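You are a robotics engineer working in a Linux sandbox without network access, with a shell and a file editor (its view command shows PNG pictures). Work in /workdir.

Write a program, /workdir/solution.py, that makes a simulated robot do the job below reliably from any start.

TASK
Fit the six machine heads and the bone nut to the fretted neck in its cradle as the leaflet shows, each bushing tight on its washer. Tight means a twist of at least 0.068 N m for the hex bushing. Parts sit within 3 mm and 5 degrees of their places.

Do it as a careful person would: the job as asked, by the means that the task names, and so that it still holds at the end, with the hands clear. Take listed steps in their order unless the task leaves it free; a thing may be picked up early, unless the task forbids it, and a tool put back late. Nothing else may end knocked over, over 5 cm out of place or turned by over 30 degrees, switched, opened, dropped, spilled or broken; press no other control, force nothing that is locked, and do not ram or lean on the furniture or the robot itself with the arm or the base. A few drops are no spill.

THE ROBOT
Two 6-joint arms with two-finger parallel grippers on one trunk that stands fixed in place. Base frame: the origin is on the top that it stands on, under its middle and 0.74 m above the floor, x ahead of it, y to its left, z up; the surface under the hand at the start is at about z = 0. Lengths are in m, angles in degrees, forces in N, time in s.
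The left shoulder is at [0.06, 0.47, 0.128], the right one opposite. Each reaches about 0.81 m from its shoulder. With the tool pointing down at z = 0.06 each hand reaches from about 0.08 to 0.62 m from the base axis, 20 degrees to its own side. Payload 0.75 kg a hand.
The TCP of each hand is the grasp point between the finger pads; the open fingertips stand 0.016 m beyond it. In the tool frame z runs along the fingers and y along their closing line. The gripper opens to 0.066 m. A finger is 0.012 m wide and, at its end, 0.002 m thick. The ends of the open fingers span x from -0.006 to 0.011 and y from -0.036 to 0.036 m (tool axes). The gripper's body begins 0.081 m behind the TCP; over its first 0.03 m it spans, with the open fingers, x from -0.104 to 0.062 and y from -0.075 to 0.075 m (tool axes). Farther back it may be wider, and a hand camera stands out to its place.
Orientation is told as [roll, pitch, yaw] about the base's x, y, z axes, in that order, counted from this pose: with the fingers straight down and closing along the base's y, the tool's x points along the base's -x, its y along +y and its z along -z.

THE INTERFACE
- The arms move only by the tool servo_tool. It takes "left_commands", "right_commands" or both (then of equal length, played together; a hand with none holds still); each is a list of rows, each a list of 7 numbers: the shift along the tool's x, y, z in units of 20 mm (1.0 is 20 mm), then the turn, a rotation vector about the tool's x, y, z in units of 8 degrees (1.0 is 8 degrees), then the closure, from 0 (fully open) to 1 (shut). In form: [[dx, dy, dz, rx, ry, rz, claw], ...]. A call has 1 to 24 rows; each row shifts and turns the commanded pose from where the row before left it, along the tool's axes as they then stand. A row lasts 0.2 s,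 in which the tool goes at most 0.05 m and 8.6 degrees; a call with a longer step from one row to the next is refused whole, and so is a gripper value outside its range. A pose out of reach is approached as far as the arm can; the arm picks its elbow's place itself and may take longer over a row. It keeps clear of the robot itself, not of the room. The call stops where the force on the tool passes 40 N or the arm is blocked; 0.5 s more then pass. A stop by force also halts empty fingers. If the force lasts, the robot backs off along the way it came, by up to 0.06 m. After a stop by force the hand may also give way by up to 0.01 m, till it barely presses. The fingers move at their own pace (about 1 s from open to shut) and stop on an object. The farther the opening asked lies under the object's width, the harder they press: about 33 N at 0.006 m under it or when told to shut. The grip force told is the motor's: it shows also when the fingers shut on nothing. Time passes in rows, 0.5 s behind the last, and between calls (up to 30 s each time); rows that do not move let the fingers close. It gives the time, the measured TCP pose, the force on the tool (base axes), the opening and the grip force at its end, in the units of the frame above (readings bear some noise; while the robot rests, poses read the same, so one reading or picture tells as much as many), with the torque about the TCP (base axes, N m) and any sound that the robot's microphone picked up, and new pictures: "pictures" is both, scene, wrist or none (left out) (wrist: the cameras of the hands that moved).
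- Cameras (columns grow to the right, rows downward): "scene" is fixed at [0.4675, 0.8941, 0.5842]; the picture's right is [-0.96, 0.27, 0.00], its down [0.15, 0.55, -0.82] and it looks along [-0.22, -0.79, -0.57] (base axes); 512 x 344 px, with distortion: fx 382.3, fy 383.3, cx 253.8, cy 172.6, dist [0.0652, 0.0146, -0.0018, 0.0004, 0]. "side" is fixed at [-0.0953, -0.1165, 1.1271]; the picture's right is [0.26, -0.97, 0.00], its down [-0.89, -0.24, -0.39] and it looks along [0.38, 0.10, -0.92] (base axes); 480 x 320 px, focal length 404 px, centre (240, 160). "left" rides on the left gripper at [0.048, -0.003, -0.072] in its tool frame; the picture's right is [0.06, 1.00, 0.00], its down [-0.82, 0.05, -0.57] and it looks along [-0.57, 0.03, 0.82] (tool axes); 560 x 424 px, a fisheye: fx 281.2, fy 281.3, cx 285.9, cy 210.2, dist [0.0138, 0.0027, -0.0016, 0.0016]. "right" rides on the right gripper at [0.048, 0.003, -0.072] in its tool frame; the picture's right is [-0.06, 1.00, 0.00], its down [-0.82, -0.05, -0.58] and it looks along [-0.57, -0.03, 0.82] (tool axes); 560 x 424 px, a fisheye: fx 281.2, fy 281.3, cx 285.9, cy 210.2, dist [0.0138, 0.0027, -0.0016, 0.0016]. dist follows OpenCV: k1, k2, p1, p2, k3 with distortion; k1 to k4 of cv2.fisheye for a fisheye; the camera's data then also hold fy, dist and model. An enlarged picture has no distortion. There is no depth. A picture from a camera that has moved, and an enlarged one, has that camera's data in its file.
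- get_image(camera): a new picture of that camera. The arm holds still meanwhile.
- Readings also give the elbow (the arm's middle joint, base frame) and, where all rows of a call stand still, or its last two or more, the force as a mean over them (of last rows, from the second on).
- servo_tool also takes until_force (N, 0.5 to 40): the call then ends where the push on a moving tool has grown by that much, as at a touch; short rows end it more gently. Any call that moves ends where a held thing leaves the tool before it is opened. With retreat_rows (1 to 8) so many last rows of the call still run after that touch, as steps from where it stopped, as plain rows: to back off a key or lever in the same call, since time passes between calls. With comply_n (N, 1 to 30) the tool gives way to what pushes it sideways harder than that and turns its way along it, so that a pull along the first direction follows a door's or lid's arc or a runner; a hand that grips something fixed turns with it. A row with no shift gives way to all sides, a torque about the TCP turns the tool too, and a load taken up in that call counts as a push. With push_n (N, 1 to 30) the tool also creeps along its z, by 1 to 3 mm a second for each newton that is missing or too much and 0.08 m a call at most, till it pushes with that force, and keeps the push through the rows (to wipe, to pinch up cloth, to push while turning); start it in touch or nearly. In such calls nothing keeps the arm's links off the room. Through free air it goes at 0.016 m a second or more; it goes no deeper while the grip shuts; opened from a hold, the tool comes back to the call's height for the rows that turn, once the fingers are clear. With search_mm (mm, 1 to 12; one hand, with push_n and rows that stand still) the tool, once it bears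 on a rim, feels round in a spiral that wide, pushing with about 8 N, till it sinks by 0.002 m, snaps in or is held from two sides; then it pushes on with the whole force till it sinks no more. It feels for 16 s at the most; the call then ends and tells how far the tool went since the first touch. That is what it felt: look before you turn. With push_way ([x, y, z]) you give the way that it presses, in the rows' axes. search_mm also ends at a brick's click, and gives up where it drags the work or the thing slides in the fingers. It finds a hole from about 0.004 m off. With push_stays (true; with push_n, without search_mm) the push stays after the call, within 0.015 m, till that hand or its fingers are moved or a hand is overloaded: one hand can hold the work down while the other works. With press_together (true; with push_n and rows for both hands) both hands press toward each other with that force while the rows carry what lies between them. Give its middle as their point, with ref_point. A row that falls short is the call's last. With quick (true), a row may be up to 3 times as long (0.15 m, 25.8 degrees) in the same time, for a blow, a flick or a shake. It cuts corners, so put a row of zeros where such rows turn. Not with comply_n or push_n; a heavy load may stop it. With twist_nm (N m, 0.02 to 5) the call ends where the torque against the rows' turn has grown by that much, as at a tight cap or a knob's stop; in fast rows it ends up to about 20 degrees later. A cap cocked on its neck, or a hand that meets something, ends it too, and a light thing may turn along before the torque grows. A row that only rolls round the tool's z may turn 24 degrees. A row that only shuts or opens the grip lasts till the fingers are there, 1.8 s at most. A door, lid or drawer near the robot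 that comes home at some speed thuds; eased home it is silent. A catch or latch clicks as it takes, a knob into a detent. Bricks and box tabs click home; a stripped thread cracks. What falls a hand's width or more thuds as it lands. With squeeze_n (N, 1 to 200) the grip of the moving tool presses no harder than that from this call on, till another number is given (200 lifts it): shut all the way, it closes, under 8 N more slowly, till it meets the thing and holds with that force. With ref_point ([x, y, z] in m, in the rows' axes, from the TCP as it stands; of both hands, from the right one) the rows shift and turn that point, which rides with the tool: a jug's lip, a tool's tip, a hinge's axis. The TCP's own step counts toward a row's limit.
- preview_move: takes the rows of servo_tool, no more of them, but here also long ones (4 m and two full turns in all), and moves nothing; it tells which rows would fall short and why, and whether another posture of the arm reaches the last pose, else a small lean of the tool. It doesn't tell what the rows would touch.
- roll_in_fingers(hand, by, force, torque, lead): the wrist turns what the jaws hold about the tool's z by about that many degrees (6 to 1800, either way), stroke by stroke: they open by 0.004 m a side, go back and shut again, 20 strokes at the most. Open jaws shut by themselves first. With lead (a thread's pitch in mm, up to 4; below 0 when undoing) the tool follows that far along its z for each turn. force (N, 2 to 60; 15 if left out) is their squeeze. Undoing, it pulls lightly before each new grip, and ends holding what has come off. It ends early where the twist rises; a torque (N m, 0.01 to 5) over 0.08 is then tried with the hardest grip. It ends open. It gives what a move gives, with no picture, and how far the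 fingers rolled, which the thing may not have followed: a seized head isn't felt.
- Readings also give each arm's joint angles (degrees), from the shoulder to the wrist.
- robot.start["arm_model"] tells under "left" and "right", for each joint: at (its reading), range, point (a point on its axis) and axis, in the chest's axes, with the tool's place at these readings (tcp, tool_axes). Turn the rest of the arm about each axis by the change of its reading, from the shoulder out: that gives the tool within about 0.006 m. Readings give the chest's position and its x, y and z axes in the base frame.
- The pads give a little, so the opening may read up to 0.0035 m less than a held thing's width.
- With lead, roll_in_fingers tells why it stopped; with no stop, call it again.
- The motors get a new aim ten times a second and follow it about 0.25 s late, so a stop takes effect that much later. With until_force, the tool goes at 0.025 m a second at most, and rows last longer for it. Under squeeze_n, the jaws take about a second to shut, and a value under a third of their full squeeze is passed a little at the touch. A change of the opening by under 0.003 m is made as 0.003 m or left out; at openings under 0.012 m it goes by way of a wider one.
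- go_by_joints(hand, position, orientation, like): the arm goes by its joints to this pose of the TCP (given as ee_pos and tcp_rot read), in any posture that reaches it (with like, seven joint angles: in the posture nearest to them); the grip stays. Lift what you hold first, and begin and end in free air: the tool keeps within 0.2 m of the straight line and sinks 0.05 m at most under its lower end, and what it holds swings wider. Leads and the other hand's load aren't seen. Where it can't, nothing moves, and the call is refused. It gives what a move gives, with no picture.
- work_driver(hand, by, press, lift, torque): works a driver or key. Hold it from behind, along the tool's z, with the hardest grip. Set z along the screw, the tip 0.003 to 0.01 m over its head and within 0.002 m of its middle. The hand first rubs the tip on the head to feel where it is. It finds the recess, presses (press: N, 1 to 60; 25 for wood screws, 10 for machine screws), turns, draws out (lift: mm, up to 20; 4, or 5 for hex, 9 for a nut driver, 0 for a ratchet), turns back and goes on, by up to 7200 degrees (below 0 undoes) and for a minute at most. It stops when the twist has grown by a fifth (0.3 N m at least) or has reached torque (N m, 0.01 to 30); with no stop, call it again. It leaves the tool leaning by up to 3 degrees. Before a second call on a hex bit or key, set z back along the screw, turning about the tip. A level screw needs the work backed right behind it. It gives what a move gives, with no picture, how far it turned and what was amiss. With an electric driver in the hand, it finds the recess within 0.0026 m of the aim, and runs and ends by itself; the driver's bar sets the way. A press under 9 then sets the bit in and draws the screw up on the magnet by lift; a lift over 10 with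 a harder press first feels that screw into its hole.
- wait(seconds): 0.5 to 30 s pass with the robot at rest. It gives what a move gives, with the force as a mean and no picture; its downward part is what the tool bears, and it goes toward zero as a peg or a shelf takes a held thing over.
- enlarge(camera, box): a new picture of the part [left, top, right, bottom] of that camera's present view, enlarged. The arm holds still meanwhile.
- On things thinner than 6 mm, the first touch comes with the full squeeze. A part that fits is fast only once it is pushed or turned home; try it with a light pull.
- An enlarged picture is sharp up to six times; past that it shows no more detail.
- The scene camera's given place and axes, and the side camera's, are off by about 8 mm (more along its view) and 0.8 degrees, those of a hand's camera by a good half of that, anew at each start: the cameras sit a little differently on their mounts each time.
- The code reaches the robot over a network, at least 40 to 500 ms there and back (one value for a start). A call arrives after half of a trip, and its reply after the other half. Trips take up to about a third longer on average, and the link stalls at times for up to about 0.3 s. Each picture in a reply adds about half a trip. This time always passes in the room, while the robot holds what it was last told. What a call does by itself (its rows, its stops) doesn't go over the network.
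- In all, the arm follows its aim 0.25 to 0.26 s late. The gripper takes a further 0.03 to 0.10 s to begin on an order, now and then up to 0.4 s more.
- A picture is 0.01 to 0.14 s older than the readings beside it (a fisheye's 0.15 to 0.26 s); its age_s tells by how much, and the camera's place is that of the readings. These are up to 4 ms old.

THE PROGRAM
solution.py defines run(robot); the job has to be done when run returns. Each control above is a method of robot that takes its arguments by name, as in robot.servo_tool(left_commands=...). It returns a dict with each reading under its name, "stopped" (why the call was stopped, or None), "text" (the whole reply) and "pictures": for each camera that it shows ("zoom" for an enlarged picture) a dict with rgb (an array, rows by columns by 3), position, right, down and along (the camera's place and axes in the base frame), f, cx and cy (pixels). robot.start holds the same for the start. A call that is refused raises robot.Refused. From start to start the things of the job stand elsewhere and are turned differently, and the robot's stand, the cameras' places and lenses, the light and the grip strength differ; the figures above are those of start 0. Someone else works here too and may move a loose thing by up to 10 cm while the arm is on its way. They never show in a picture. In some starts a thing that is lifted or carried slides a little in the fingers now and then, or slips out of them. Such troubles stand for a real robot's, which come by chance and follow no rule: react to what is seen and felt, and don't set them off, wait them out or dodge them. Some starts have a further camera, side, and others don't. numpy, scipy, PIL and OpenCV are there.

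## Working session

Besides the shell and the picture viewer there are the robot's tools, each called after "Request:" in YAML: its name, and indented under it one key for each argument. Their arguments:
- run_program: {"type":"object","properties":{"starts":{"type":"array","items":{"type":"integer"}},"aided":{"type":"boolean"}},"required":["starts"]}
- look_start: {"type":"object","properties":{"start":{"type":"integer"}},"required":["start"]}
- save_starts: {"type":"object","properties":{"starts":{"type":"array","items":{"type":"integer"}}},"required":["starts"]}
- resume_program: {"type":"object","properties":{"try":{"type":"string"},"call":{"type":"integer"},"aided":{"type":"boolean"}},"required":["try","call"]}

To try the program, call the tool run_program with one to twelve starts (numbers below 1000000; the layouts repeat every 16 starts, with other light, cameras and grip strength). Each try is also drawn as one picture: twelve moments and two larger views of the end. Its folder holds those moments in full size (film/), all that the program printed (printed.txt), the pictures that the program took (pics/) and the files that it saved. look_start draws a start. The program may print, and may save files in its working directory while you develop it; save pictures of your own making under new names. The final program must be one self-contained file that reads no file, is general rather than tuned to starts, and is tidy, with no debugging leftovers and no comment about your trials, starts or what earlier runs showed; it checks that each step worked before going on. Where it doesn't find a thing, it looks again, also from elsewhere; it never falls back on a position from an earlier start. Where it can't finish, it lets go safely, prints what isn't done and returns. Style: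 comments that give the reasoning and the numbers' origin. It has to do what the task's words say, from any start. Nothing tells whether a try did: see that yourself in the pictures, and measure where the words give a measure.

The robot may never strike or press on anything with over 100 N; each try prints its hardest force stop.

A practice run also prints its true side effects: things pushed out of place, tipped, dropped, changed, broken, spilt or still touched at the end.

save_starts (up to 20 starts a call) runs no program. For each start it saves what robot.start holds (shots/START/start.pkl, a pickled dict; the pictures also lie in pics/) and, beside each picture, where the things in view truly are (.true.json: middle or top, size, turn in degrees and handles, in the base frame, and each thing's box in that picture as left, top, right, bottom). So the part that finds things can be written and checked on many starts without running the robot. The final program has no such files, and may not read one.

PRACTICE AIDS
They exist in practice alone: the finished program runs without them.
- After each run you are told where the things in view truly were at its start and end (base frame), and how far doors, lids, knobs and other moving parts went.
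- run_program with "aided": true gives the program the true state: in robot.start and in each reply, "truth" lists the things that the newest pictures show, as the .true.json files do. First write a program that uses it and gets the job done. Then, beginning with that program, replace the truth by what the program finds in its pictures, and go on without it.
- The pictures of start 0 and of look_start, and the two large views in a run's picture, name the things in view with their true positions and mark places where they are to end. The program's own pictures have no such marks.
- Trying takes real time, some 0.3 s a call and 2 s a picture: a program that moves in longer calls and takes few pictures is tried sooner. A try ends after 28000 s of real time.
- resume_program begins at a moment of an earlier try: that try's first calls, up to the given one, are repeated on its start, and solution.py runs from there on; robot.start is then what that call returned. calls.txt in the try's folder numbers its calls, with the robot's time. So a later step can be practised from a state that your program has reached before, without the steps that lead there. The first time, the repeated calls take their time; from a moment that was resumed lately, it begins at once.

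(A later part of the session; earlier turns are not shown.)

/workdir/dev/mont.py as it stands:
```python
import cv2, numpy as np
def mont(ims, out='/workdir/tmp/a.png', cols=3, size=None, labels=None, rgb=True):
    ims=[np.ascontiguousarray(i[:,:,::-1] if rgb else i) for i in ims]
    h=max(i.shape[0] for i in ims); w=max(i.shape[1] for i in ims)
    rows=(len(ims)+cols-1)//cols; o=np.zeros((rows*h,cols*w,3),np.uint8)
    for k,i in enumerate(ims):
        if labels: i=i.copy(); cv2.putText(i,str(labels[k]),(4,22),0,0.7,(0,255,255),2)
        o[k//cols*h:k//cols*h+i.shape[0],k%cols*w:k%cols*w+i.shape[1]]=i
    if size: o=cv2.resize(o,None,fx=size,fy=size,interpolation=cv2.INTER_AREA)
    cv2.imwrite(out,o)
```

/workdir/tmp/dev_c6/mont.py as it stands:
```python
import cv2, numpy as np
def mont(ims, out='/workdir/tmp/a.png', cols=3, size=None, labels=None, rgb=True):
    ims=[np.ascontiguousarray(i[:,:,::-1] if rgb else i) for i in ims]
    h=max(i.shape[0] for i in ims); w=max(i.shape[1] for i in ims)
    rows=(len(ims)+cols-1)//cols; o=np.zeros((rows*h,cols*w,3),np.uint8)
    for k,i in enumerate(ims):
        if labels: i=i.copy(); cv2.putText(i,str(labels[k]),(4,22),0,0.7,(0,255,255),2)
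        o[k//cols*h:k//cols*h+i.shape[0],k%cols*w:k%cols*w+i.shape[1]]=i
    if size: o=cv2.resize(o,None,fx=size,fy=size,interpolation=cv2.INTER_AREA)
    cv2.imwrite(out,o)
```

```bash
cd /workdir && cat dev/j_job.py
```

```text
# ---------------------------------------------------------------- the job

POCKET_DEPTH = 5.0
NECK_SEAT = pose(Z * (11 - POCKET_DEPTH))  # the headstock lies on the 11 mm housings
POST_TOP = 29.0  # over the neck's back, as are the following heights
WASHER_TOP = HEADSTOCK_TOP + 1.5
NECK = Kind("neck", 1, Shape(neck_solids()) + neck_shape(), None, (0, 0, 0), (0, -260, 14), [
    Grip((0, y, 23), side * X, -Z, 11, 46.5, abs(y + 268) / 15) for y in (-268, -280, -250) for side in (-1, 1)])
POST_RINGS = [circle(radius, height) for radius, height in ((3, 16), (3, 21.9), (2.25, 24), (3, 26), (3, 27.6), (2, POST_TOP))]
POST_TOPS = sum((Shape().stack(POST_RINGS, drawn=[5]).moved(pose(post)) for post in POSTS), Shape())
KNOB = Shape().stack(POST_RINGS[2:], drawn=[2, 3])  # the end of a post, which shows above a bushing
HEADSTOCK_MIDDLE = (0, -10, HEADSTOCK_TOP)
STANDING, HANGING = (3, 3, 3, 0.7, 0.7, 0.7), (3, 3, 5, 0.7, 0.7, 0.7)  # how far the guess of a large thing's pose may be off
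FINGERTIPS = np.array([PAD, 0, TIP])
SCREWING = np.array([2.0, 0, TIP])  # near the wrist's axis, yet so far onto the pads that they span a flat of the hex


def is_tight(twists):
    """The torque reads with a spread of 0.03 N m, so the mean of three readings has to reach twice the 0.068 N m asked."""
    return len(twists) >= 3 and np.mean(twists[-3:]) > 0.14


class Job(Hands):
    def survey(self):
        self.bench = Bench()
        self.calibrate()
        self.bench.find_wall(*self.find_large(["neck", "strip", "leaflet"], 5))
        self.bench.parts += [Part(WASHER, self.bench.frames["strip"] @ pose(peg)) for peg in PEGS]
        self.find_parts(LOOSE)

    def loose(self, kind):
        """A part of this kind that is still to be fitted."""
        if self.held:
            return self.held
        if kind is WASHER and self.bench.lacks(kind):
            self.find_washers()
        if self.bench.lacks(kind):
            self.find_parts([kind], self.last_seen)
        for part in self.bench.parts:
            if part.kind is kind and not part.fitted:
                return part
        raise Failed("a %s is not in sight" % kind.name)

    def see_large(self, arm, name, spot=(0, 0, 0), radius=70, slack=STANDING, shape=None, without=(), others=()):
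        frame = self.bench.frames[name]
        found = self.see(arm, shape or Bench.SHAPES[name], frame, slack, apply(frame, spot), radius, [name, *without], others=others)
        if found.share < 0.65:
            raise Mishap("the %s is not where it was" % name)
        return found.frame

    def see_nest(self, arm, spot=None):
        return self.see_large(arm, "nest")

    def see_neck(self, arm, spot, shape=Bench.SHAPES["neck"] + POST_TOPS, slack=STANDING):
        """The pose of the neck on the heads, whose posts stand within 0.3 mm of the middle of its holes."""
        return self.see_large(arm, "neck", spot, 60, slack, shape, [part for part in self.bench.parts if part.kind is HEAD])

    def put(self, part, work, seats, foot, depth, wide, enough):
        """Lowers a part into the seat on the work that suits the arms best, and gives the arm and that seat.

        The part's foot meets a rim depth mm before it is home; it has to come within wide mm of its line, and enough mm
        past the rim. The hand lands up to 1 mm off by chance, so a part that stays on the rim is lifted and tried again.
        """
        frame, see_work = self.bench.frames[work], self.see_nest if work == "nest" else self.see_neck
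        goal = self.bring(part, [frame @ seat for seat in seats])
        arm, seat = self.holder, inverse(frame) @ goal
        for _ in range(8):
            self.travel(arm, arm.over(goal @ self.hold, apply(inverse(self.hold), foot), depth + 16))
            goal = see_work(arm, seat[:3, 3]) @ seat
            if not self.see_held(arm) and part.kind is not WASHER:  # a washer's thin edges are easily lost among the posts
                raise Mishap("the %s does not show in the fingers" % part.kind.name)
            if not np.isfinite(self.fitness([shifted(goal, Z * 1.5)])[0]):
                raise Mishap("a %s has shifted in the fingers" % part.kind.name)
            tool, point = goal @ self.hold, apply(inverse(self.hold), foot)
            if gap(arm.tool, tool)[1] > 12:
                continue  # the arm's errors change with its posture, so after a large turn it has to look again
            self.descend(arm, arm.over(tool, point, depth), point, wide, 1.3, 2.7)
            sunk = self.sink(arm, point, apply(goal, foot), depth)
            if sunk > enough:
                self.see_held(arm)  # the hand also sinks where the rim tips the part over in the fingers
                off = inverse(goal) @ part.frame
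                miss = apply(off, foot) - foot
                note("sunk", sunk, miss, np.degrees(np.arccos(off[2, 2])))
                if off[2, 2] > np.cos(np.radians(10)) and np.linalg.norm(miss[:2]) < 2.5 and miss[2] < depth - enough + 1.5:
                    self.release(arm)
                    return arm, seat
            self.rise(arm, 22 + max(sunk, 0))
        raise Mishap("a %s does not go into its place" % part.kind.name)

    def press(self, spot, force, drag=(0, 0, 0)):
        """Presses on a spot of the neck with shut fingers."""
        planner = self.planner()
        tools = [self.bench.frames["neck"] @ pose(spot, tool_axes(yaw, lean)) @ pose(-FINGERTIPS)
                 for yaw in (0, 90, 180, 270) for lean in (0, 15, 30)]
        arm, tool = min(itertools.product(self.arms, tools), key=lambda way: planner.cost(way[0], shifted(way[1], Z * 5), 0) + way[1][2, 2])
        self.travel(arm, arm.over(tool, FINGERTIPS, HOVER), 30)
        tool = self.see_neck(arm, spot, Bench.SHAPES["neck"], HANGING) @ inverse(self.bench.frames["neck"]) @ tool
        arm.set_opening(0)
        self.descend(arm, shifted(tool, Z * 3), FINGERTIPS, 0.7, 1.2)
        self.check(arm, arm.push(force, drag))
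        note("pressed", apply(arm.tool, FINGERTIPS) - apply(tool, FINGERTIPS), arm.force)
        self.rise(arm)

    def fit_head(self, post):
        part, seat = self.loose(HEAD), pose(post - Z * POCKET_DEPTH, turn(Z, 0 if post[0] > 0 else 180))
        arm, _ = self.put(part, "nest", [seat], (0, 0, 0), POCKET_DEPTH, 0.4, 2.5)
        goal = self.see_nest(arm) @ seat
        seen = self.see_part(arm, part, (2, 2, 2, 5, 5, 5), 4)
        off = inverse(goal) @ part.frame
        note("SEATED head", off[:3, 3], np.degrees(turn_vector(off[:3, :3])))
        # From above, a head's height reads up to 3 mm too great; on the rim it would be 5 mm more.
        if not seen or np.linalg.norm(off[:2, 3]) > 2.5 or off[2, 3] > 4.2 or gap(off, pose())[1] > 7:
            raise Mishap("a machine head does not sit in its pocket")
        part.frame, part.fitted = self.bench.frames["nest"] @ seat, True

    def take_neck(self):
        """The right hand takes the neck by its middle, while the left camera looks at the headstock and the nest."""
        frames, watcher, arm = self.bench.frames, self.left, self.right
        planner, goal, before = self.planner("neck"), frames["nest"] @ NECK_SEAT, frames["neck"]
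        grip = NECK.grips[np.argmin(np.minimum(planner.costs(NECK, before), 50)[1] + planner.costs(NECK, goal)[1])]
        self.travel(watcher, watcher.viewpoint(apply(goal, [0, 0, 30]), 230, -75, 15, 15), OPEN)
        self.travel(arm, shifted(before @ grip.hold, Z * 40), grip.gape + 4, alone=False)
        try:
            frames["neck"] = self.see_large(watcher, "neck", HEADSTOCK_MIDDLE, 95, others=[goal, shifted(before, -Z * before[2, 3])])
        except Mishap:
            self.find_large(["neck"], 3, before[:3, 3])
            raise
        if gap(before, frames["neck"])[0] > 10 or gap(before, frames["neck"])[1] > 3:
            raise Mishap("the neck has been moved")
        if np.linalg.norm((before - goal)[:2, 3]) > 70:  # else it covers the nest
            frames["nest"] = self.see_nest(watcher)
        self.close_on(arm, Part(NECK, self.see_large(arm, "neck", grip.spot, 50, (3, 3, 3, 0.5, 0.5, 1))), grip)

    def watch_neck(self):
        """Sets the hold on the neck from the left camera, and tells how far its holes are off the posts, its angle and its height."""
        frames = self.bench.frames
        frames["neck"] = self.held.frame
        frames["neck"] = self.held.frame = self.see_large(self.left, "neck", HEADSTOCK_MIDDLE, 95, (6, 6, 10, 2, 2, 2), others=self.swung(Y, (3, 6, 10)))
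        self.hold = inverse(frames["neck"]) @ self.right.tool
        off = inverse(frames["nest"] @ NECK_SEAT) @ frames["neck"]
        note("neck off", off[:3, 3], np.degrees(turn_vector(off[:3, :3])), self.right.force)
        return np.linalg.norm((apply(off, POSTS) - POSTS)[:, :2], axis=1).max(), gap(off, pose())[1], off[2, 3]

    def lower_neck(self):
        """The posts are 2 mm thinner than the holes all round, and their tips 1 mm more."""
        arm, start, goal = self.right, self.held.frame, self.bench.frames["nest"] @ NECK_SEAT

        def move(frame, height, wide=np.inf):
            self.check(arm, arm.follow([shifted(frame, Z * height) @ self.hold], step=12))
            seen = self.watch_neck()
            if seen[0] > wide:
                self.check(arm, arm.settle(inverse(self.hold)[:3, 3], apply(goal, Z * height), 0.6, 3, tries=3))
                seen = self.watch_neck()
            return seen

        for frame, height in ((start, 25), (start, (goal - start)[2, 3] + 50), (goal, 50), (goal, 42)):
            move(frame, height)
        for tries in range(8):
            miss, angle, _ = move(goal, 35 + 3 * (tries % 2), 1.3)
            if miss < 1.3 + 0.1 * tries and angle < 1 + 0.1 * tries:
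                break
        else:
            raise Mishap("the neck's holes do not come over the posts")
        for height in (28, 20, 13, 7, 1, -2, -5):
            if move(goal, height, 1.1 if height > 5 else np.inf)[2] < 1.5:
                break
        self.release(arm)

    def seat_neck(self):
        """The holes are only 0.3 mm wider than the heads' collars, so the neck may hang on them till it is pressed and drawn home."""
        frames, drag = self.bench.frames, np.zeros(3)
        for force in (10, 12, 14, 16):
            self.press((0, 20, HEADSTOCK_TOP), force, drag)
            lying, frames["neck"] = frames["neck"], frames["nest"] @ NECK_SEAT
            arm = self.look_across(apply(frames["neck"], Z * HEADSTOCK_TOP), (-60, -90, -30))
            neck = self.see_large(arm, "neck", Z * HEADSTOCK_TOP, 65, HANGING, others=[lying])
            off = inverse(self.see_neck(arm, Z * HEADSTOCK_TOP, POST_TOPS, HANGING)) @ neck
            note("SEATED neck", off[:3, 3], np.degrees(turn_vector(off[:3, :3])), "from nest", (inverse(frames["neck"]) @ neck)[:3, 3])
            if off[2, 3] < 1.7:
                return
            drag, frames["neck"] = -frames["neck"][:3, :2] @ unit(off[:2, 3]) * 4, neck
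        raise Mishap("the neck does not lie on the heads")

    def fit_neck(self):
        if not self.held:
            self.take_neck()
        self.lower_neck()
        self.seat_neck()

    def see_on_post(self, arm, part, post, heights, play):
        """Sets the pose of a part that sits on a post at about one of the heights over the neck's back, and gives the picture."""
        for yaws in ((), (-60, -30), (-120, -90)):
            if yaws:
                arm = self.look_across(apply(self.bench.frames["neck"], post + Z * HEADSTOCK_TOP), yaws)
            neck = self.see_neck(arm, post + Z * HEADSTOCK_TOP)
            view = arm.look(apply(neck, post + Z * (np.mean(heights) + 1)), 14)
            screens = arm.screens() + POST_TOPS.moved(neck).solids + [neck_solids()[0].moved(neck)] * (part.kind is BUSHING)
            found = max((fit([view], part.kind.shape, neck @ pose(post + Z * height, turn(Z, yaw)), (play, play, 1, 2, 2, 15), [screens])
                         for height in heights for yaw in ((0, 20, 40) if part.kind is BUSHING else (0,))), key=lambda one: one.share)
            off = inverse(neck) @ found.frame
            note("ON POST", part.kind.name, found.share, off[:3, 3] - post, np.degrees(turn_vector(off[:3, :3])), view=view, items=[(part.kind.shape, found.frame)], screens=screens)
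            if found.share > 0.66:
                part.frame = found.frame
                return view, neck
        self.lose(part)
        raise Mishap("a %s does not show on its post" % part.kind.name)

    def gauge_bushing(self, arm, part, post):
        """Sets the pose of a bushing on its post, and gives the height of its hex over the washer.

        Its size in the picture tells that only to 2 mm; where the line of sight to it meets the post tells it to 0.3 mm.
        """
        view, neck = self.see_on_post(arm, part, post, np.arange(WASHER_TOP, 29, 2), 0.3)
        knob = fit([view], KNOB, neck @ pose(post), (2, 2, 0.3, 0.3, 0.3, 0.3), hunt=2, reach=1).frame
        eye, top = apply(inverse(knob), [view.frame[:3, 3], apply(part.frame, Z * 4.5)])
        sight = top - eye
        place = eye - sight * (eye[:2] @ sight[:2]) / (sight[:2] @ sight[:2]) - Z * 4.5
        part.frame = pose(apply(knob, place), part.frame[:3, :3])
        note("GAUGE", place)
        return place[2] - WASHER_TOP

    def put_over_post(self, part, post, height, foot, step):
        """Threads a part onto a post, down to a height at which the fingers still clear the headstock, and lets it slide on."""
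        seats = [pose(post + Z * height, turn(Z, yaw)) for yaw in range(0, 360, step)]
        return self.put(part, "neck", seats, np.array([0, 0, foot]), POST_TOP - height - foot, 0.4, 4.0)[0]

    def fit_washer(self, post):
        part = self.loose(WASHER)
        self.see_on_post(self.put_over_post(part, post, HEADSTOCK_TOP + 4.5, 0, 30), part, post, [HEADSTOCK_TOP], 1.0)
        part.fitted = True

    def run_down(self, arm, part, height):
        """Screws a bushing on in strokes of the wrist, and tells whether it came tight."""
        seat, flats = part.frame[:3, 3] - Z * height, heading(part.frame[:3, 0])
        for stroke in range(int(height * 360 / 300) + 3):  # the pitch is 1 mm, and a stroke 300 degrees
            back = wrap(heading(arm.tool[:3, 0]) - flats, 60)
            self.check(arm, arm.roll(back - 60 * np.floor((arm.joints[5] + back - LOWEST[5]) / 60)))
            tips = seat + Z * max(1.6, height - 0.7)
            if stroke:
                self.check(arm, arm.settle(SCREWING, tips, 0.8, 0.6, tries=5))
            else:
                self.descend(arm, shifted(arm.tool, tips - apply(arm.tool, SCREWING)), SCREWING, 0.8, 0.6)
            arm.set_opening(0)
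            if arm.sides[1] < 0:  # a shoulder that went up last would creep on, off the hex
                self.check(arm, arm.nudge([0, 0.01, 0]))
            before, twists, at = arm.joints[5], [], apply(arm.tool, SCREWING) - tips
            stop = arm.roll(HIGHEST[5] - before, twist_nm=0.06)
            note("stroke", arm.joints[5] - before, arm.opening, arm.twist(), arm.force, at, apply(arm.tool, SCREWING) - tips)
            while stop and "torque" in stop and len(twists) < 14 and arm.joints[5] < HIGHEST[5] and not is_tight(twists):
                self.check(arm, arm.roll(3))
                twists.append(arm.twist())
            if twists: note("  twists", np.array(twists), arm.opening)
            height, flats, gripped = height - (arm.joints[5] - before) / 360, heading(arm.tool[:3, 0]), 8 < arm.opening < 10.2
            arm.set_opening(22)
            if is_tight(twists) or not gripped:
                break
        self.rise(arm, 14)
        return gripped and is_tight(twists)

    def fit_bushing(self, post):
        part, arm, tight, neck = self.loose(BUSHING), self.left, False, self.bench.frames["neck"]
        if self.held or np.linalg.norm((part.frame[:3, 3] - apply(neck, post))[:2]) > 5:
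            self.put_over_post(part, post, 27, -8.45, 15)
        axes = neck[:3, :3] @ tool_axes(heading(apply(neck, post) - arm.shoulder))
        hover = pose(apply(neck, post + Z * (POST_TOP + TIP + 9)), axes)
        for _ in range(5):
            self.travel(arm, hover, 22, [part])
            height = self.gauge_bushing(arm, part, post)
            if tight and height < 0.7:
                part.fitted = True
                return
            if gap(arm.tool, hover)[0] > 20:
                self.travel(arm, hover, 22, [part])
            tight = self.run_down(arm, part, height)
        raise Mishap("a bushing does not come tight")

    def fit_nut(self):
        part = self.loose(NUT)
        _, seat = self.put(part, "neck", [pose(SLOT, turn(Z, yaw)) for yaw in (0, 180)], (0, 0, 0), FRETBOARD_TOP - SLOT[2], 0.3, 2.0)
        self.press(SLOT + Z * 10, 10)
        arm = self.look_across(apply(self.bench.frames["neck"], SLOT), (-90, -70, -50))
        part.frame = goal = self.see_neck(arm, SLOT) @ seat
        seen = self.see_part(arm, part, (2, 0.3, 2, 2, 3, 1), 4, [shifted(goal, Z * 4)])  # the slot leaves it 0.3 mm of play
        off = inverse(goal) @ part.frame
        note("SEATED nut", off[:3, 3], np.degrees(turn_vector(off[:3, :3])))
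        if not seen or gap(off, pose())[0] > 2.5 or gap(off, pose())[1] > 4.5:
            raise Mishap("the nut does not sit in its slot")
        part.fitted = True

    def steps(self):
        """The leaflet's steps in its order, each with a name."""
        def six(name, step):
            return [("%s %d" % (name, k + 1), functools.partial(step, post)) for k, post in enumerate(POSTS)]
        return [("finding the parts", self.survey), *six("machine head", self.fit_head), ("neck", self.fit_neck),
                *six("washer", self.fit_washer), *six("bushing", self.fit_bushing), ("nut", self.fit_nut)]

    def attempt(self, step):
        """Does a step, trying again after a mishap; a part that has failed twice in the same grip is taken anew."""
        in_hand = 0
        for _ in range(8):
            try:
                if in_hand > 1 and self.held.kind in LOOSE:
                    self.put_aside()
                    in_hand = 0
                return step()
            except Mishap as mishap:
                note("MISHAP", mishap)
                reason = mishap
                self.recover()
                in_hand = in_hand + 1 if self.held else 0
        raise Failed(reason)

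    def leave(self):
        """Puts down what is held, and takes the hands clear of the work."""
        try:
            if self.held:
                self.put_aside()
            for arm in self.arms:
                self.travel(arm, PARKED[arm.side], OPEN, alone=False)
        except (Failed, Mishap) as reason:
            print("The hands could not be parked: %s." % reason)
            self.recover()
```

```bash
cd /workdir && cat dev/y_note.py tmp/full.py tmp/few.py tmp/exp.py tmp/from.py dev/dbg.py dev/ed.py dev/show.py dev/sumry.py res.sh
```

```text
import pickle, time
np.set_printoptions(precision=2, suppress=True, linewidth=200)
DEV = {"n": 0, "calls": 0, "t": 0.0}


def note(*words, view=None, items=(), screens=()):
    words = " ".join("%.2f" % w if isinstance(w, (float, np.floating)) else str(w) for w in words)
    tag = ""
    if view is not None:
        DEV["n"] += 1
        tag = " #%d" % DEV["n"]
        im = view.rgb.copy()
        for k, (shape, frame) in enumerate(items):
            for p in Trace(view, shape, frame, screens, 6.0).pixels:
                cv2.circle(im, tuple(np.round(p * 16).astype(int).tolist()), 12, [(255, 0, 0), (0, 80, 255), (255, 0, 255)][k % 3], -1, cv2.LINE_AA, 4)
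        cv2.imwrite("n%03d.jpg" % DEV["n"], im[:, :, ::-1])
        with open("views.pkl", "ab") as f:
            pickle.dump((DEV["n"], {**view.__dict__, "rgb": cv2.imencode(".jpg", view.rgb, [1, 97])[1], "blurred": {}, "sloped": {}}, [frame for _, frame in items], [(s.low, s.high) for s in screens]), f)
    with open("log.txt", "a") as f:
        f.write("[%d %.0f] %s%s\n" % (DEV["calls"], DEV["t"], words, tag))


class Counted:
    def __init__(self, robot):
        self.robot = robot

    def __getattr__(self, name):
        thing = getattr(self.robot, name)
        if name in ("start", "Refused"):
            return thing

        def call(**k):
            DEV["calls"] += 1
            reply = thing(**k)
            DEV["t"] = reply.get("t", DEV["t"])
            with open("replies.pkl", "ab") as f:
                pickle.dump((DEV["calls"], name, k, {a: b for a, b in reply.items() if a not in ("pictures", "text")}, [(a.aim, a.sides) for a in DEV.get("arms", [])]), f)
            if reply.get("truth"):
                DEV["truth"] = reply["truth"]
            if reply.get("stopped"):
                note("STOPPED", name, reply["stopped"])
            for line in reply["text"].split("\n"):
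                if "sound" in line.lower() or "hear" in line.lower():
                    note("SOUND", line[:200])
            return reply
        return call


def checkpoint(job, name):
    arms = [{k: v for k, v in arm.__dict__.items() if k not in ("robot", "reply", "lens", "other")} for arm in job.arms]
    for arm, d in zip(job.arms, arms):
        d["lens"] = {**arm.lens.__dict__, "rgb": None, "blurred": {}, "sloped": {}}
    parts = [{**p.__dict__, "kind": p.kind.name} for p in job.bench.parts]
    extra = {k: v for k, v in job.__dict__.items() if k not in ("robot", "bench", "left", "right", "arms", "held", "grip", "holder", "stop")}
    pickle.dump((arms, job.bench.frames, parts, extra), open("cp_%s.pkl" % name, "wb"))
    note("CHECKPOINT", name)


def restore(robot, data):
    arms, frames, parts, extra = pickle.loads(data)
    job = Job.__new__(Job)
    job.robot, job.bench, job.held, job.arms = robot, Bench(), None, []
    job.holder = job.last_seen = job.origin = None
    job.__dict__.update(extra)
    for d in arms:
        arm = Arm.__new__(Arm)
        arm.__dict__.update(d)
        arm.robot, arm.lens = robot, View.__new__(View)
        arm.lens.__dict__.update(d["lens"])
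        job.arms.append(arm)
        before = arm.joints
        arm.note(robot.start)
        if np.abs(before - arm.joints).max() > 1:
            arm.aim, arm.sides, arm.claw = arm.joints.copy(), np.zeros(6), max(0.0, 1 - arm.opening / OPEN)
    job.left, job.right = job.arms
    job.left.other, job.right.other = job.right, job.left
    job.bench.frames = frames
    kinds = {k.name: k for k in (HEAD, BUSHING, NUT, WASHER)}
    for d in parts:
        part = Part(None, None)
        part.__dict__.update({**d, "kind": kinds[d["kind"]]})
        job.bench.parts.append(part)
    return job


def dev_run(job, first=0, skip=()):
    DEV["arms"] = job.arms
    for k, (name, step) in enumerate(job.steps()):
        if k < first or k in skip:
            continue
        try:
            job.attempt(step)
        except Failed as reason:
            note("FAILED", name, reason)
            print("FAILED", name, reason)
            break
        checkpoint(job, str(k))
    else:
        print("done")
    job.leave()


def run(robot):
    dev_run(Job(Counted(robot)))


def run(robot):
    dev_run(Job(Counted(robot)), skip=[9, 10, 11, 12, 13, 15, 16, 17, 18, 19])


def nut_trials(job, count):
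    part, foot, depth = job.loose(NUT), np.zeros(3), FRETBOARD_TOP - SLOT[2]
    for k in range(count):
        kind = "BCDE"[k % 4]
        try:
            frame = job.bench.frames["neck"]
            seats = [pose(SLOT, turn(Z, yaw)) for yaw in (0, 180)]
            goal = job.bring(part, [frame @ s for s in seats])
            arm, seat = job.holder, inverse(frame) @ goal
            out = np.sign((apply(frame, SLOT) - arm.shoulder) @ frame[:3, 1])
            if kind in "CE":
                seat = pose(SLOT - Y * out * (1.2 if kind == "C" else 0.6), turn(X, -out * 11) @ seat[:3, :3])
            if kind == "D":
                seat = shifted(seat, -Y * out * 0.9)
            for _ in range(2):
                job.travel(arm, arm.over(frame @ seat @ job.hold, apply(inverse(job.hold), foot), depth + 16))
                goal = job.see_neck(arm, SLOT) @ seat
                job.see_held(arm)
                tool, point = goal @ job.hold, apply(inverse(job.hold), foot)
                if gap(arm.tool, tool)[1] < 12:
                    break
            before = job.hold
            job.descend(arm, arm.over(tool, point, depth), point, 0.5, 1.3, 2.7)
            t0 = DEV["t"]
            if kind == "B":
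                stop = arm.call([STILL] * 4, push_n=8, push_way=(-arm.tool[2, :3]).tolist(), search_mm=3)
                note("TEXT", [l for l in arm.reply["text"].split("\n") if "left_" not in l and "right_" not in l][:3])
                first = 0
            else:
                first = job.sink(arm, point, apply(goal, foot), depth)
                if first < 2.5:
                    stop = arm.push(5 if kind == "E" else 7, frame[:3, 1] * out * 5)
            err = apply(arm.tool, point) - apply(goal, foot)
            job.see_held(arm)
            off = inverse(goal) @ part.frame
            note("TRIAL", kind, arm.side, "first", first, "end", err, "seen", off[:3, 3], np.degrees(turn_vector(off[:3, :3])), "slid", gap(before, job.hold)[1], arm.force, "took", DEV["t"] - t0)
            job.rise(arm, 26)
            if gap(job.hold, job.grip.hold)[1] > 7 or (job.hold - job.grip.hold)[2, 3] < -2.5:
                job.put_aside()
        except Mishap as mishap:
            note("MISHAP", mishap)
            job.recover()
            part = job.loose(NUT)


def run(robot):
    job = Job(Counted(robot))
    DEV["arms"] = job.arms
    for k, (name, step) in enumerate(job.steps()[:8]):
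        job.attempt(step)
        checkpoint(job, str(k))
    nut_trials(job, 8)
    job.leave()


def run(robot):
    dev_run(restore(Counted(robot), CP), DONE + 1)
import sys, pickle, glob, time
sys.path.insert(0,'/workdir/dev')
from mont import mont
import numpy as np
np.set_printoptions(precision=2, suppress=True, linewidth=170)
for _f in sorted(glob.glob('/workdir/dev/[a-y]_*.py')): exec(compile(open(_f).read(), _f, 'exec'))
def draw(view, items, screens=(), zoom=1, im=None):
    im = cv2.resize(view.rgb, None, fx=zoom, fy=zoom, interpolation=cv2.INTER_CUBIC) if im is None else im
    for k,(shape, frame) in enumerate(items):
        t = Trace(view, shape, frame, screens, 5.0/zoom)
        for p in t.pixels: cv2.circle(im, tuple(np.round(((p+0.5)*zoom-0.5)*16).astype(int)), 10, [(255,0,0),(0,80,255),(255,0,255)][k%3], -1, cv2.LINE_AA, 4)
    return im
def rectify(view, frame, x0, x1, y0, y1, z, res=8, grid=10):
    xs=np.arange(x0,x1,1/res); ys=np.arange(y1,y0,-1/res)
    P=np.stack([*np.meshgrid(xs,ys),np.full((len(ys),len(xs)),float(z))],-1)
    px=view.project(apply(frame,P)).astype(np.float32)
    im=cv2.remap(view.rgb,px[...,0],px[...,1],cv2.INTER_CUBIC)
    if grid:
        for x in np.arange(np.ceil(x0/grid)*grid,x1,grid):
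            for y in np.arange(np.ceil(y0/grid)*grid,y1,grid): cv2.circle(im,(int(round((x-x0)*res)),int(round((y1-y)*res))),1,(255,0,0),-1)
            cv2.putText(im,'%g'%x,(int((x-x0)*res)-8,12),0,0.4,(255,255,0))
        for y in np.arange(np.ceil(y0/grid)*grid,y1,grid): cv2.putText(im,'%g'%y,(0,int((y1-y)*res)+4),0,0.4,(255,255,0))
    return im
def measure(views, frames, make, g, free, screens=None, rounds=(6,4,3,3), verbose=True):
    """joint fit of geometry g (dict) and one pose per view"""
    from scipy.optimize import least_squares
    g=dict(g); frames=list(frames); screens=screens or [[]]*len(views)
    for w in rounds:
        sh=make(g); rows=[]; rhs=[]; nv=len(views)
        for k,(v,f) in enumerate(zip(views,frames)):
            t=Trace(v,sh,f,screens[k],4.0); t.search(max(6,1.5*w)); m,wt=t.misses(f,0.37*w)
            wt=np.sqrt(wt)
            eye=apply(inverse(f),v.frame[:3,3])
            def pairs(s): return np.vstack(s.lines+[np.stack([so.low,so.high],1) for so in s.solids])
            pa=pairs(sh); d=pa[:,1]-pa[:,0]; u=np.clip(np.einsum('nmk,mk->nm',t.points[:,None]-pa[None,:,0],d)/((d*d).sum(1)+1e-12),0,1)
            idx=np.argmin(np.linalg.norm(pa[None,:,0]+u[...,None]*d[None]-t.points[:,None],axis=2),1); u=u[np.arange(len(idx)),idx][:,None]
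            R=t.rates(f,f[:3,3]); J=np.zeros((len(m),len(free)+6*nv)); J[:,len(free)+6*k:len(free)+6*k+6]=R
            for j,n in enumerate(free):
                pb=pairs(make({**g,n:g[n]+0.01}))-pa
                J[:,j]=np.sum(((pb[idx,0]*(1-u)+pb[idx,1]*u)@f[:3,:3].T)*R[:,:3],1)/0.01
            rows.append(J*wt[:,None]); rhs.append(m*wt)
        J=np.vstack(rows); r=np.concatenate(rhs); H=J.T@J+np.diag([1.]*len(free)+[0.01,0.01,0.01,10,10,10]*nv)
        s=-np.linalg.solve(H,J.T@r); sd=np.sqrt(np.diag(np.linalg.inv(H)))
        for j,n in enumerate(free): g[n]+=s[j]
        for k in range(nv):
            d=s[len(free)+6*k:][:6]; frames[k]=pose(frames[k][:3,3]+d[:3],turn(d[3:])@frames[k][:3,:3])
    if verbose: print(' '.join('%s=%.2f(%.2f)'%(n,g[n],sd[j]) for j,n in enumerate(free)),'rms %.2f'%np.sqrt((r**2).mean()))
    return g,frames
def unpack(d):
    v=View.__new__(View); v.__dict__.update(d); v.blurred={}; v.sloped={}; return v
def loadviews(run):
    V={}
    with open(glob.glob('/workdir/runs/'+run)[0]+'/views.pkl','rb') as f:
        while True:
            try: n,d,fr,sc=pickle.load(f)
            except EOFError: return V
            d['rgb']=cv2.imdecode(d['rgb'],1); V[n]=(unpack(d),fr,[Solid(*s) for s in sc])
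def replies(run):
    out=[]
    with open(glob.glob('/workdir/runs/'+run)[0]+'/replies.pkl','rb') as f:
        while True:
            try: out.append(pickle.load(f))
            except EOFError: return out
def offline(run,name,call=None,rrun=None):
    class Fake: pass
    r=Fake(); R=[x for x in replies(rrun or run) if 'left_ee_pos' in x[3] and (call is None or x[0]<=call)]; r.start=R[-1][3]
    global note
    note=lambda *a,**k: print(*a)
    return restore(r,open(glob.glob('/workdir/runs/'+run)[0]+'/cp_%s.pkl'%name,'rb').read())
def sub(f,a,b,n=1):
    f='/workdir/dev/'+f+'.py'; s=open(f).read(); assert s.count(a)>=1,(f,a); assert n==0 or s.count(a)==n,(f,a,s.count(a)); open(f,'w').write(s.replace(a,b))
import sys; sys.path.insert(0,'/workdir/dev')
from mont import mont
import cv2,glob
d=glob.glob('/workdir/runs/'+sys.argv[1])[0]; n=[int(a) for a in sys.argv[2:]]
cols=min(len(n),4 if len(n)>6 else 3)
mont([cv2.imread(f'{d}/n{k:03d}.jpg') for k in n],cols=cols,labels=n,rgb=False,size=0.7 if cols==4 else 0.9)
import sys,glob,re
keys=('MISHAP','FAILED','LOST','STOPPED','SOUND','CHECKPOINT')
for d in sorted(glob.glob('/workdir/runs/%s*'%sys.argv[1]),key=lambda d:int(d.split('start')[1])):
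    L=open(d+'/log.txt').read().split('\n')[:-1]
    print('==',d.split('/')[-1],'end',L[-1].split(']')[0],'sinks',sum(' sink ' in l for l in L),'takes',sum(' gripped ' in l for l in L))
    for l in L:
        if any(k in l for k in keys[:-1]) and 'torque grew' not in l: print('   ',l[:150])
#!/bin/bash
# res.sh RUN CHECKPOINT exp.py : solution.py with the checkpoint embedded as CP
cd /workdir; python3 -c "
import base64,sys
print('\nimport base64\nCP=base64.b64decode(%r)'%base64.b64encode(open('runs/$1/cp_$2.pkl','rb').read()))" > tmp/_cp.py
cat dev/[a-y]_*.py tmp/_cp.py $3 > solution.py; python3 -c "import ast;ast.parse(open('solution.py').read())"; grep "CHECKPOINT $2\$" runs/$1/log.txt
```

```bash
cd /workdir && python3 dev/sumry.py 028 | cut -c1-170 | head -90; grep -n "#5[0-9]\b" runs/028_start42/log.txt | cut -c1-200
```

```text
== 028_start32 end [431 634 sinks 12 takes 8
    [318 483] STOPPED servo_tool stopped in row 4 (left hand): it sank and bears again, or is held from two sides; the commanded pose is now the measured 
    [379 570] STOPPED servo_tool stopped in row 4 (left hand): it sank and bears again, or is held from two sides; the commanded pose is now the measured 
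== 028_start33 end [350 490 sinks 7 takes 8
    [113 188] MISHAP a machine head is no longer where it was
    [347 485] MISHAP there is no free way for the left hand
    [348 487] MISHAP there is no free way for the left hand
    [349 488] MISHAP there is no free way for the left hand
    [350 490] MISHAP there is no free way for the left hand
    [350 490] MISHAP there is no free way for the left hand
    [350 490] MISHAP there is no free way for the left hand
    [350 490] MISHAP there is no free way for the left hand
    [350 490] MISHAP there is no free way for the left hand
== 028_start37 end [483 651 sinks 14 takes 9
    [202 286] MISHAP a machine head is no longer where it was
== 028_start39 end [506 658 sinks 14 takes 10
== 028_start40 end [350 585 sinks 3 takes 3
    [315 548] MISHAP a move was stopped: refused: row 1 steps farther than a row can; nothing moved
    [320 554] MISHAP a move was stopped: refused: row 1 steps farther than a row can; nothing moved
    [325 559] MISHAP a move was stopped: refused: row 1 steps farther than a row can; nothing moved
    [330 564] MISHAP a move was stopped: refused: row 1 steps farther than a row can; nothing moved
    [335 570] MISHAP a move was stopped: refused: row 1 steps farther than a row can; nothing moved
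    [340 575] MISHAP a move was stopped: refused: row 1 steps farther than a row can; nothing moved
    [345 580] MISHAP a move was stopped: refused: row 1 steps farther than a row can; nothing moved
    [350 585] MISHAP a move was stopped: refused: row 1 steps farther than a row can; nothing moved
== 028_start41 end [480 646 sinks 12 takes 9
    [447 608] STOPPED servo_tool stopped in row 24 (left hand): the force on the tool passed its limit at 40 N (the readings are from after the stop); the
    [447 608] MISHAP a move was stopped: stopped in row 24 (left hand): the force on the tool passed its limit at 40 N (the readings are from after the st
    [461 628] STOPPED servo_tool stopped in row 3 (left hand): the force on the tool passed its limit at 40 N (the readings are from after the stop); the 
    [461 628] MISHAP a move was stopped: stopped in row 3 (left hand): the force on the tool passed its limit at 40 N (the readings are from after the sto
    [480 646] MISHAP a move was stopped: refused: row 1 steps farther than a row can; nothing moved
== 028_start42 end [600 806 sinks 21 takes 9
    [150 240] STOPPED servo_tool stopped in row 1 (left hand): the force on the tool passed its limit at 40 N (the readings are from after the stop); the 
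    [150 240] MISHAP a move was stopped: stopped in row 1 (left hand): the force on the tool passed its limit at 40 N (the readings are from after the sto
    [268 373] MISHAP a machine head does not go into its place
== 028_start43 end [496 705 sinks 11 takes 10
    [306 430] STOPPED servo_tool stopped in row 5 (right hand): the held thing left the tool; the commanded pose is now the measured one
    [306 430] MISHAP the neck slipped from the fingers
    [308 432] LOST neck [432.31  17.72  73.33] #97
    [312 441] MISHAP the neck has been moved
    [474 672] STOPPED servo_tool stopped in row 4 (left hand): it sank and bears again, or is held from two sides; the commanded pose is now the measured 
    [486 683] MISHAP a move was stopped: refused: row 1 steps farther than a row can; nothing moved
    [488 685] MISHAP the neck is not where it was
    [493 699] MISHAP the neck is not where it was
    [495 705] STOPPED servo_tool stopped in row 11 (left hand): the held thing left the tool; the commanded pose is now the measured one
    [496 705] LOST nut [390.26 207.97 100.98] #141
== 028_start44 end [447 711 sinks 10 takes 9
    [175 308] MISHAP a machine head is no longer where it was
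    [337 546] STOPPED servo_tool stopped in row 4 (left hand): it sank and bears again, or is held from two sides; the commanded pose is now the measured 
    [421 672] MISHAP the neck is not where it was
    [425 677] STOPPED servo_tool stopped in row 4 (left hand): the force on the tool passed its limit at 42 N (the readings are from after the stop); the 
    [425 677] MISHAP a move was stopped: stopped in row 4 (left hand): the force on the tool passed its limit at 42 N (the readings are from after the sto
== 028_start45 end [575 769 sinks 14 takes 13
72:[119 201] see 0.90 62 moved [-0.16  0.61 -0.79] [ 0.16 -0.43 -1.29] #50
74:[122 209] see 0.94 316 moved [-0.49 -0.1  -0.45] [ 0.23 -0.48  0.  ] #51
75:[123 209] see 0.85 65 moved [ 0.19 -0.84  0.28] [-2.61 -0.1   0.18] #52
79:[133 220] see 0.85 56 moved [ 0.88 -0.99  1.65] [-1.17 -1.95 -2.69] #53
82:[136 224] see 0.94 317 moved [-0.53 -0.15 -0.38] [ 0.27 -0.56 -0.08] #54
83:[137 224] see 0.80 72 moved [-0.61  1.26 -0.56] [0.72 1.96 4.76] #55
88:[153 242] see 0.94 324 moved [-0.57 -0.04 -0.42] [ 0.26 -0.49 -0.07] #56
89:[154 242] see 0.77 75 moved [0.23 0.36 0.64] [ 0.24 -1.8   1.65] #57
93:[171 262] see 0.94 321 moved [-0.46 -0.19 -0.27] [ 0.27 -0.49 -0.03] #58
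94:[172 262] see 0.77 80 moved [0.29 0.08 0.15] [ 0.11 -1.38 -0.1 ] #59
```

```bash
cd /workdir && python3 dev/show.py 028_start42 52 53 54 55 56 57
```

```text
(no output)
```

View /workdir/tmp/a.png

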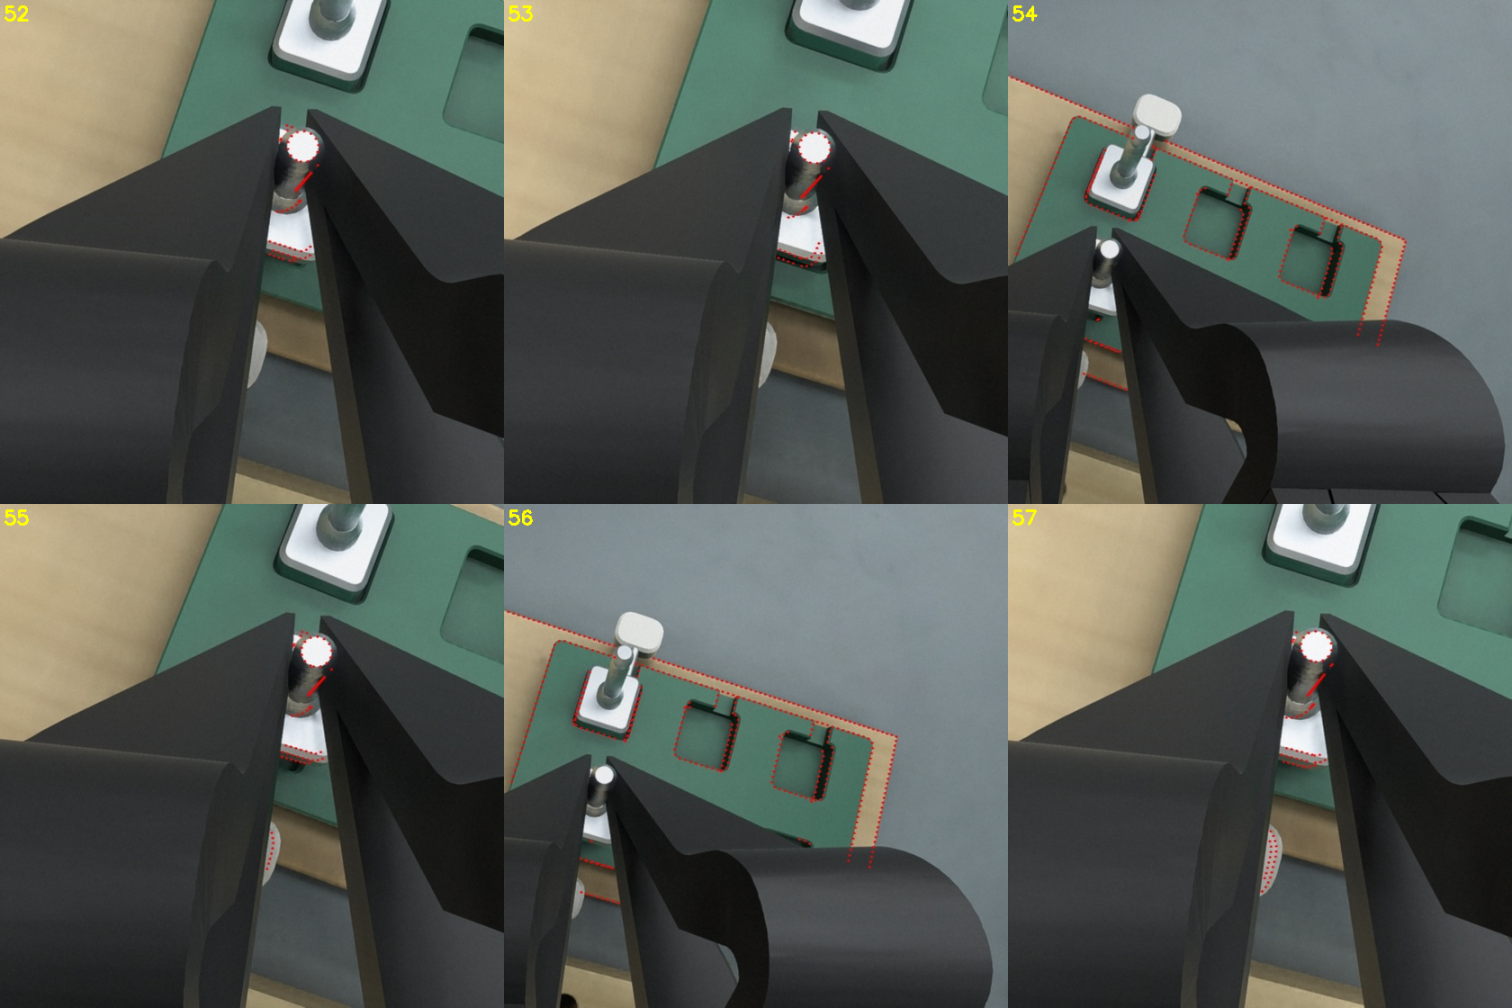

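```bash
cd /workdir && sed -n 64,140p runs/028_start42/log.txt | cut -c1-230
```

```text
[103 177] see 0.95 426 moved [-0.33  0.14 -0.8 ] [-0.28  0.07  0.  ] #47
[104 177] see 0.91 335 moved [-0.04 -0.25 -0.34] [-0.15 -0.24 -0.02] #48
[104 177] SEATED head [-0.11  0.34  0.54] [-0.08  0.16 -0.55]
[104 177] CHECKPOINT 1
[104 177] plan machine head [672.69 236.23  -0.79] cost 1.92 direct left grip 97
[107 187] see 0.94 336 moved [0.78 1.8  2.67] [-0.12 -0.2   0.29] #49
[116 198] descend [1.7 2.5 7.4] [-1.6 -4.3  5.1] [-0.6 -0.7  1.7] -> [-0.3  -0.53 -0.58] 0.72
[117 200] gripped 4.30 32.70
[119 201] see 0.90 62 moved [-0.16  0.61 -0.79] [ 0.16 -0.43 -1.29] #50
[119 201] in hand True [-0.62  0.06  0.21] [ 0.08 -0.56 -0.84]
[122 209] see 0.94 316 moved [-0.49 -0.1  -0.45] [ 0.23 -0.48  0.  ] #51
[123 209] see 0.85 65 moved [ 0.19 -0.84  0.28] [-2.61 -0.1   0.18] #52
[123 209] in hand True [-0.82  1.88  0.1 ] [-2.01 -1.18 -2.3 ]
[126 214] descend [0.4 5.8 2. ] [-0.5  0.9  2.4] -> [0.44 0.03 2.49] 0.76
[132 220] sink 5.00 [ 1.2 -0.8  6.5  0. ] [ 0.7 -0.7  6.2  0. ] [-0.1 -1.8  2.   0. ] [-0.1 -1.8  1.5  2. ] [-0.2 -1.6  1.4  3.9] [-0.2 -1.7  1.2  5.6]
[133 220] see 0.85 56 moved [ 0.88 -0.99  1.65] [-1.17 -1.95 -2.69] #53
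[133 220] in hand True [-2.61  2.6  -0.95] [-1.48  0.46 -5.38]
[133 220] sunk 3.79 [ 1.46 -2.48  2.39] 2.05
[136 224] see 0.94 317 moved [-0.53 -0.15 -0.38] [ 0.27 -0.56 -0.08] #54
[137 224] see 0.80 72 moved [-0.61  1.26 -0.56] [0.72 1.96 4.76] #55
[137 224] in hand True [-1.05  2.2  -0.96] [-3.59 -1.26 -0.95]
[140 230] descend [-0.4 -0.   6.9] [ 0.2 -0.3  4.5] -> [ 0.38 -0.67  3.14] 0.46
[150 240] STOPPED servo_tool stopped in row 1 (left hand): the force on the tool passed its limit at 40 N (the readings are from after the stop); the commanded pose is now the measured one
[150 240] MISHAP a move was stopped: stopped in row 1 (left hand): the force on the tool passed its limit at 40 N (the readings are from after the stop); the commanded pose is now the measured one
[153 242] see 0.94 324 moved [-0.57 -0.04 -0.42] [ 0.26 -0.49 -0.07] #56
[154 242] see 0.77 75 moved [0.23 0.36 0.64] [ 0.24 -1.8   1.65] #57
[154 242] in hand True [-1.88  2.17 -1.14] [-4.83  0.53  0.18]
[160 252] descend [-0.2  2.4  8.1] [ 0.9 -0.1  4.1] -> [ 0.69 -0.66  2.51] 0.40
[168 259] sink 5.00 [ 0.8 -1.   7.   0. ] [ 0.8 -1.   6.9  0. ] [ 0.9 -1.2  6.7  0. ] [ 1.  -1.4  6.3  0. ] [ 1.  -1.5  6.3  0. ] [ 0.9 -1.8  6.1  2.8] [ 0.4 -2.2  5.7  5.4] [ 0.4 -2.6  5.6  8.3]
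[171 262] see 0.94 321 moved [-0.46 -0.19 -0.27] [ 0.27 -0.49 -0.03] #58
[172 262] see 0.77 80 moved [0.29 0.08 0.15] [ 0.11 -1.38 -0.1 ] #59
[172 262] in hand True [-2.69  2.03 -0.92] [-4.94  1.9  -0.04]
[175 267] descend [-1.4 -0.6  9.7] [0.1 0.3 5.5] -> [ 0.86 -0.27  2.43] 0.11
[179 271] sink 5.00 [ 0.8 -0.3  6.7  0. ] [ 0.7 -0.2  5.8  2. ] [ 0.7 -0.3  5.6  4.9] [ 0.6 -0.6  5.5  7.7]
[182 274] see 0.95 324 moved [-0.74 -0.22 -0.22] [ 0.24 -0.5  -0.05] #60
[183 274] see 0.81 78 moved [ 0.09 -0.04  0.48] [ 1.   -0.34 -1.02] #61
[183 274] in hand True [-2.99  1.42 -1.35] [-3.6   2.47 -0.23]
[190 284] descend [-0.7 -2.5  9.9] [-0.8  0.2  5.1] -> [ 0.87 -0.41  1.67] 0.48
[193 287] sink 5.00 [ 0.8 -0.4  6.3  0. ] [ 0.6 -0.4  6.2  2.9] [ 0.6 -0.4  6.1  5.8]
[196 290] see 0.92 320 moved [-0.28 -0.21 -0.11] [ 0.13 -0.52  0.01] #62
[197 290] see 0.79 77 moved [ 0.04 -0.06  0.11] [-0.03 -0.19 -0.03] #63
[197 290] in hand True [-3.1   1.5  -1.41] [-3.64  2.65 -0.3 ]
[207 305] descend [-1.1  0.4  5.5] [ 0.5 -1.2  4.9] -> [-0.43  0.68  2.75] 0.16
[211 308] sink 5.00 [-0.4  0.7  7.4  0. ] [0.2 0.6 6.2 1.8] [0.2 0.4 6.1 4.7] [0.3 0.2 5.8 7.5]
[214 311] see 0.93 321 moved [-0.44 -0.33  0.17] [ 0.24 -0.57 -0.03] #64
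[215 311] see 0.81 74 moved [ 0.02 -0.16  0.06] [-0.15 -0.1  -0.34] #65
[215 311] in hand True [-3.18  1.62 -1.43] [-3.54  2.71 -0.67]
[221 320] descend [0.1 0.1 6. ] [-0.6  0.3  5. ] -> [-0.24 -0.07  1.53] 0.26
[224 323] sink 5.00 [-0.  -0.4  6.3  0. ] [-0.2 -0.3  6.1  2.8] [-0.1 -0.5  6.1  5.8]
[227 325] see 0.93 322 moved [-0.19 -0.13  0.02] [ 0.1  -0.61 -0.1 ] #66
[228 325] see 0.80 73 moved [-0.06  0.01 -0.36] [ 0.03 -0.31 -0.03] #67
[228 325] in hand True [-3.22  1.58 -0.99] [-3.56  3.02 -0.73]
[235 336] descend [-0.2 -0.6 10.7] [ 0.1 -0.4  4.7] -> [ 0.88 -0.1   3.52] 0.29
[238 339] sink 5.00 [0.5 0.2 6.1 0.6] [0.4 0.1 5.8 3.3] [ 0.4 -0.   5.7  6.2]
[241 342] see 0.93 324 moved [-0.64 -0.1  -0.3 ] [ 0.16 -0.49  0.1 ] #68
[242 342] see 0.83 73 moved [ 0.02 -0.03  0.09] [ 0.08 -0.01 -0.23] #69
[242 342] in hand True [-3.26  1.51 -1.08] [-3.35  3.05 -0.86]
[246 348] descend [ 1.7 -3.  11.8] [-0.7  0.1  4.7] -> [ 0.81 -0.79  3.37] 0.36
[250 352] sink 5.00 [ 0.7 -0.9  7.3  0. ] [ 0.6 -0.5  6.1  1.8] [ 0.5 -0.5  5.9  4.6] [ 0.5 -0.7  5.7  7.5]
[253 355] see 0.93 325 moved [-0.38  0.08  0.08] [ 0.19 -0.46  0.  ] #70
[254 355] see 0.84 75 moved [ 0.06 -0.03  0.05] [-0.64 -0.85  0.8 ] #71
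[254 355] in hand True [-3.59  2.   -0.84] [-4.51  3.7  -0.82]
[262 366] descend [-0.4 -0.4  9.6] [-0.5 -0.7  3.8] -> [ 0.44 -0.47  4.16] 0.25
[267 371] sink 5.00 [ 0.5 -0.6  9.3  0. ] [ 0.2 -0.2  6.8  0. ] [ 0.1 -0.1  5.6  1.8] [ 0.1 -0.3  5.5  4.6] [ 0.1 -0.5  5.4  7.6]
[268 373] MISHAP a machine head does not go into its place
[274 382] descend [-0.6  0.2  5.3] [-0.6  0.2  5.3] [-2.3 -1.   3.7] -> [-2.37 -0.23 -0.15] 0.25
[276 384] plan machine head [255.33 261.92   0.  ] cost 0.00 direct left grip 0
[278 388] see 0.87 361 moved [0.01 1.99 0.08] [-0.15 -0.13 -0.6 ] #72
[282 394] descend [ 0.1 -1.7  5.7] [0.8 0.3 5.1] [ 0.2 -0.1  3.2] -> [-0.38  0.41  0.34] 0.30
[283 395] gripped 4.10 32.90
[285 397] see 0.85 240 moved [ 0.09 -0.02  0.44] [ 0.04 -0.14  0.05] #73
[285 397] in hand True [-0.07  0.41 -0.07] [ 0.   -0.08 -0.22]
[287 401] see 0.93 381 moved [-0.54  0.44 -0.8 ] [-0.27 -0.13 -0.06] #74
[288 401] see 0.92 237 moved [-0.02  0.09  0.11] [ 0.03  0.08 -0.06] #75
[288 401] in hand True [-0.03  0.3  -0.2 ] [-0.07 -0.11 -0.28]
[293 408] descend [0.4 1.5 5.9] [-0.2 -2.3  6.2] -> [ 0.34 -1.01  3.03] 0.57
[299 414] sink 5.00 [-0.4  0.1  7.5  0. ] [-0.2  0.6  5.4  0.9] [-0.2  0.4  3.5  2.1] [-0.1  0.5  1.3  2.8] [-0.2  0.5  0.9  4.2] [-0.1  0.5  0.8  5.4]
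```

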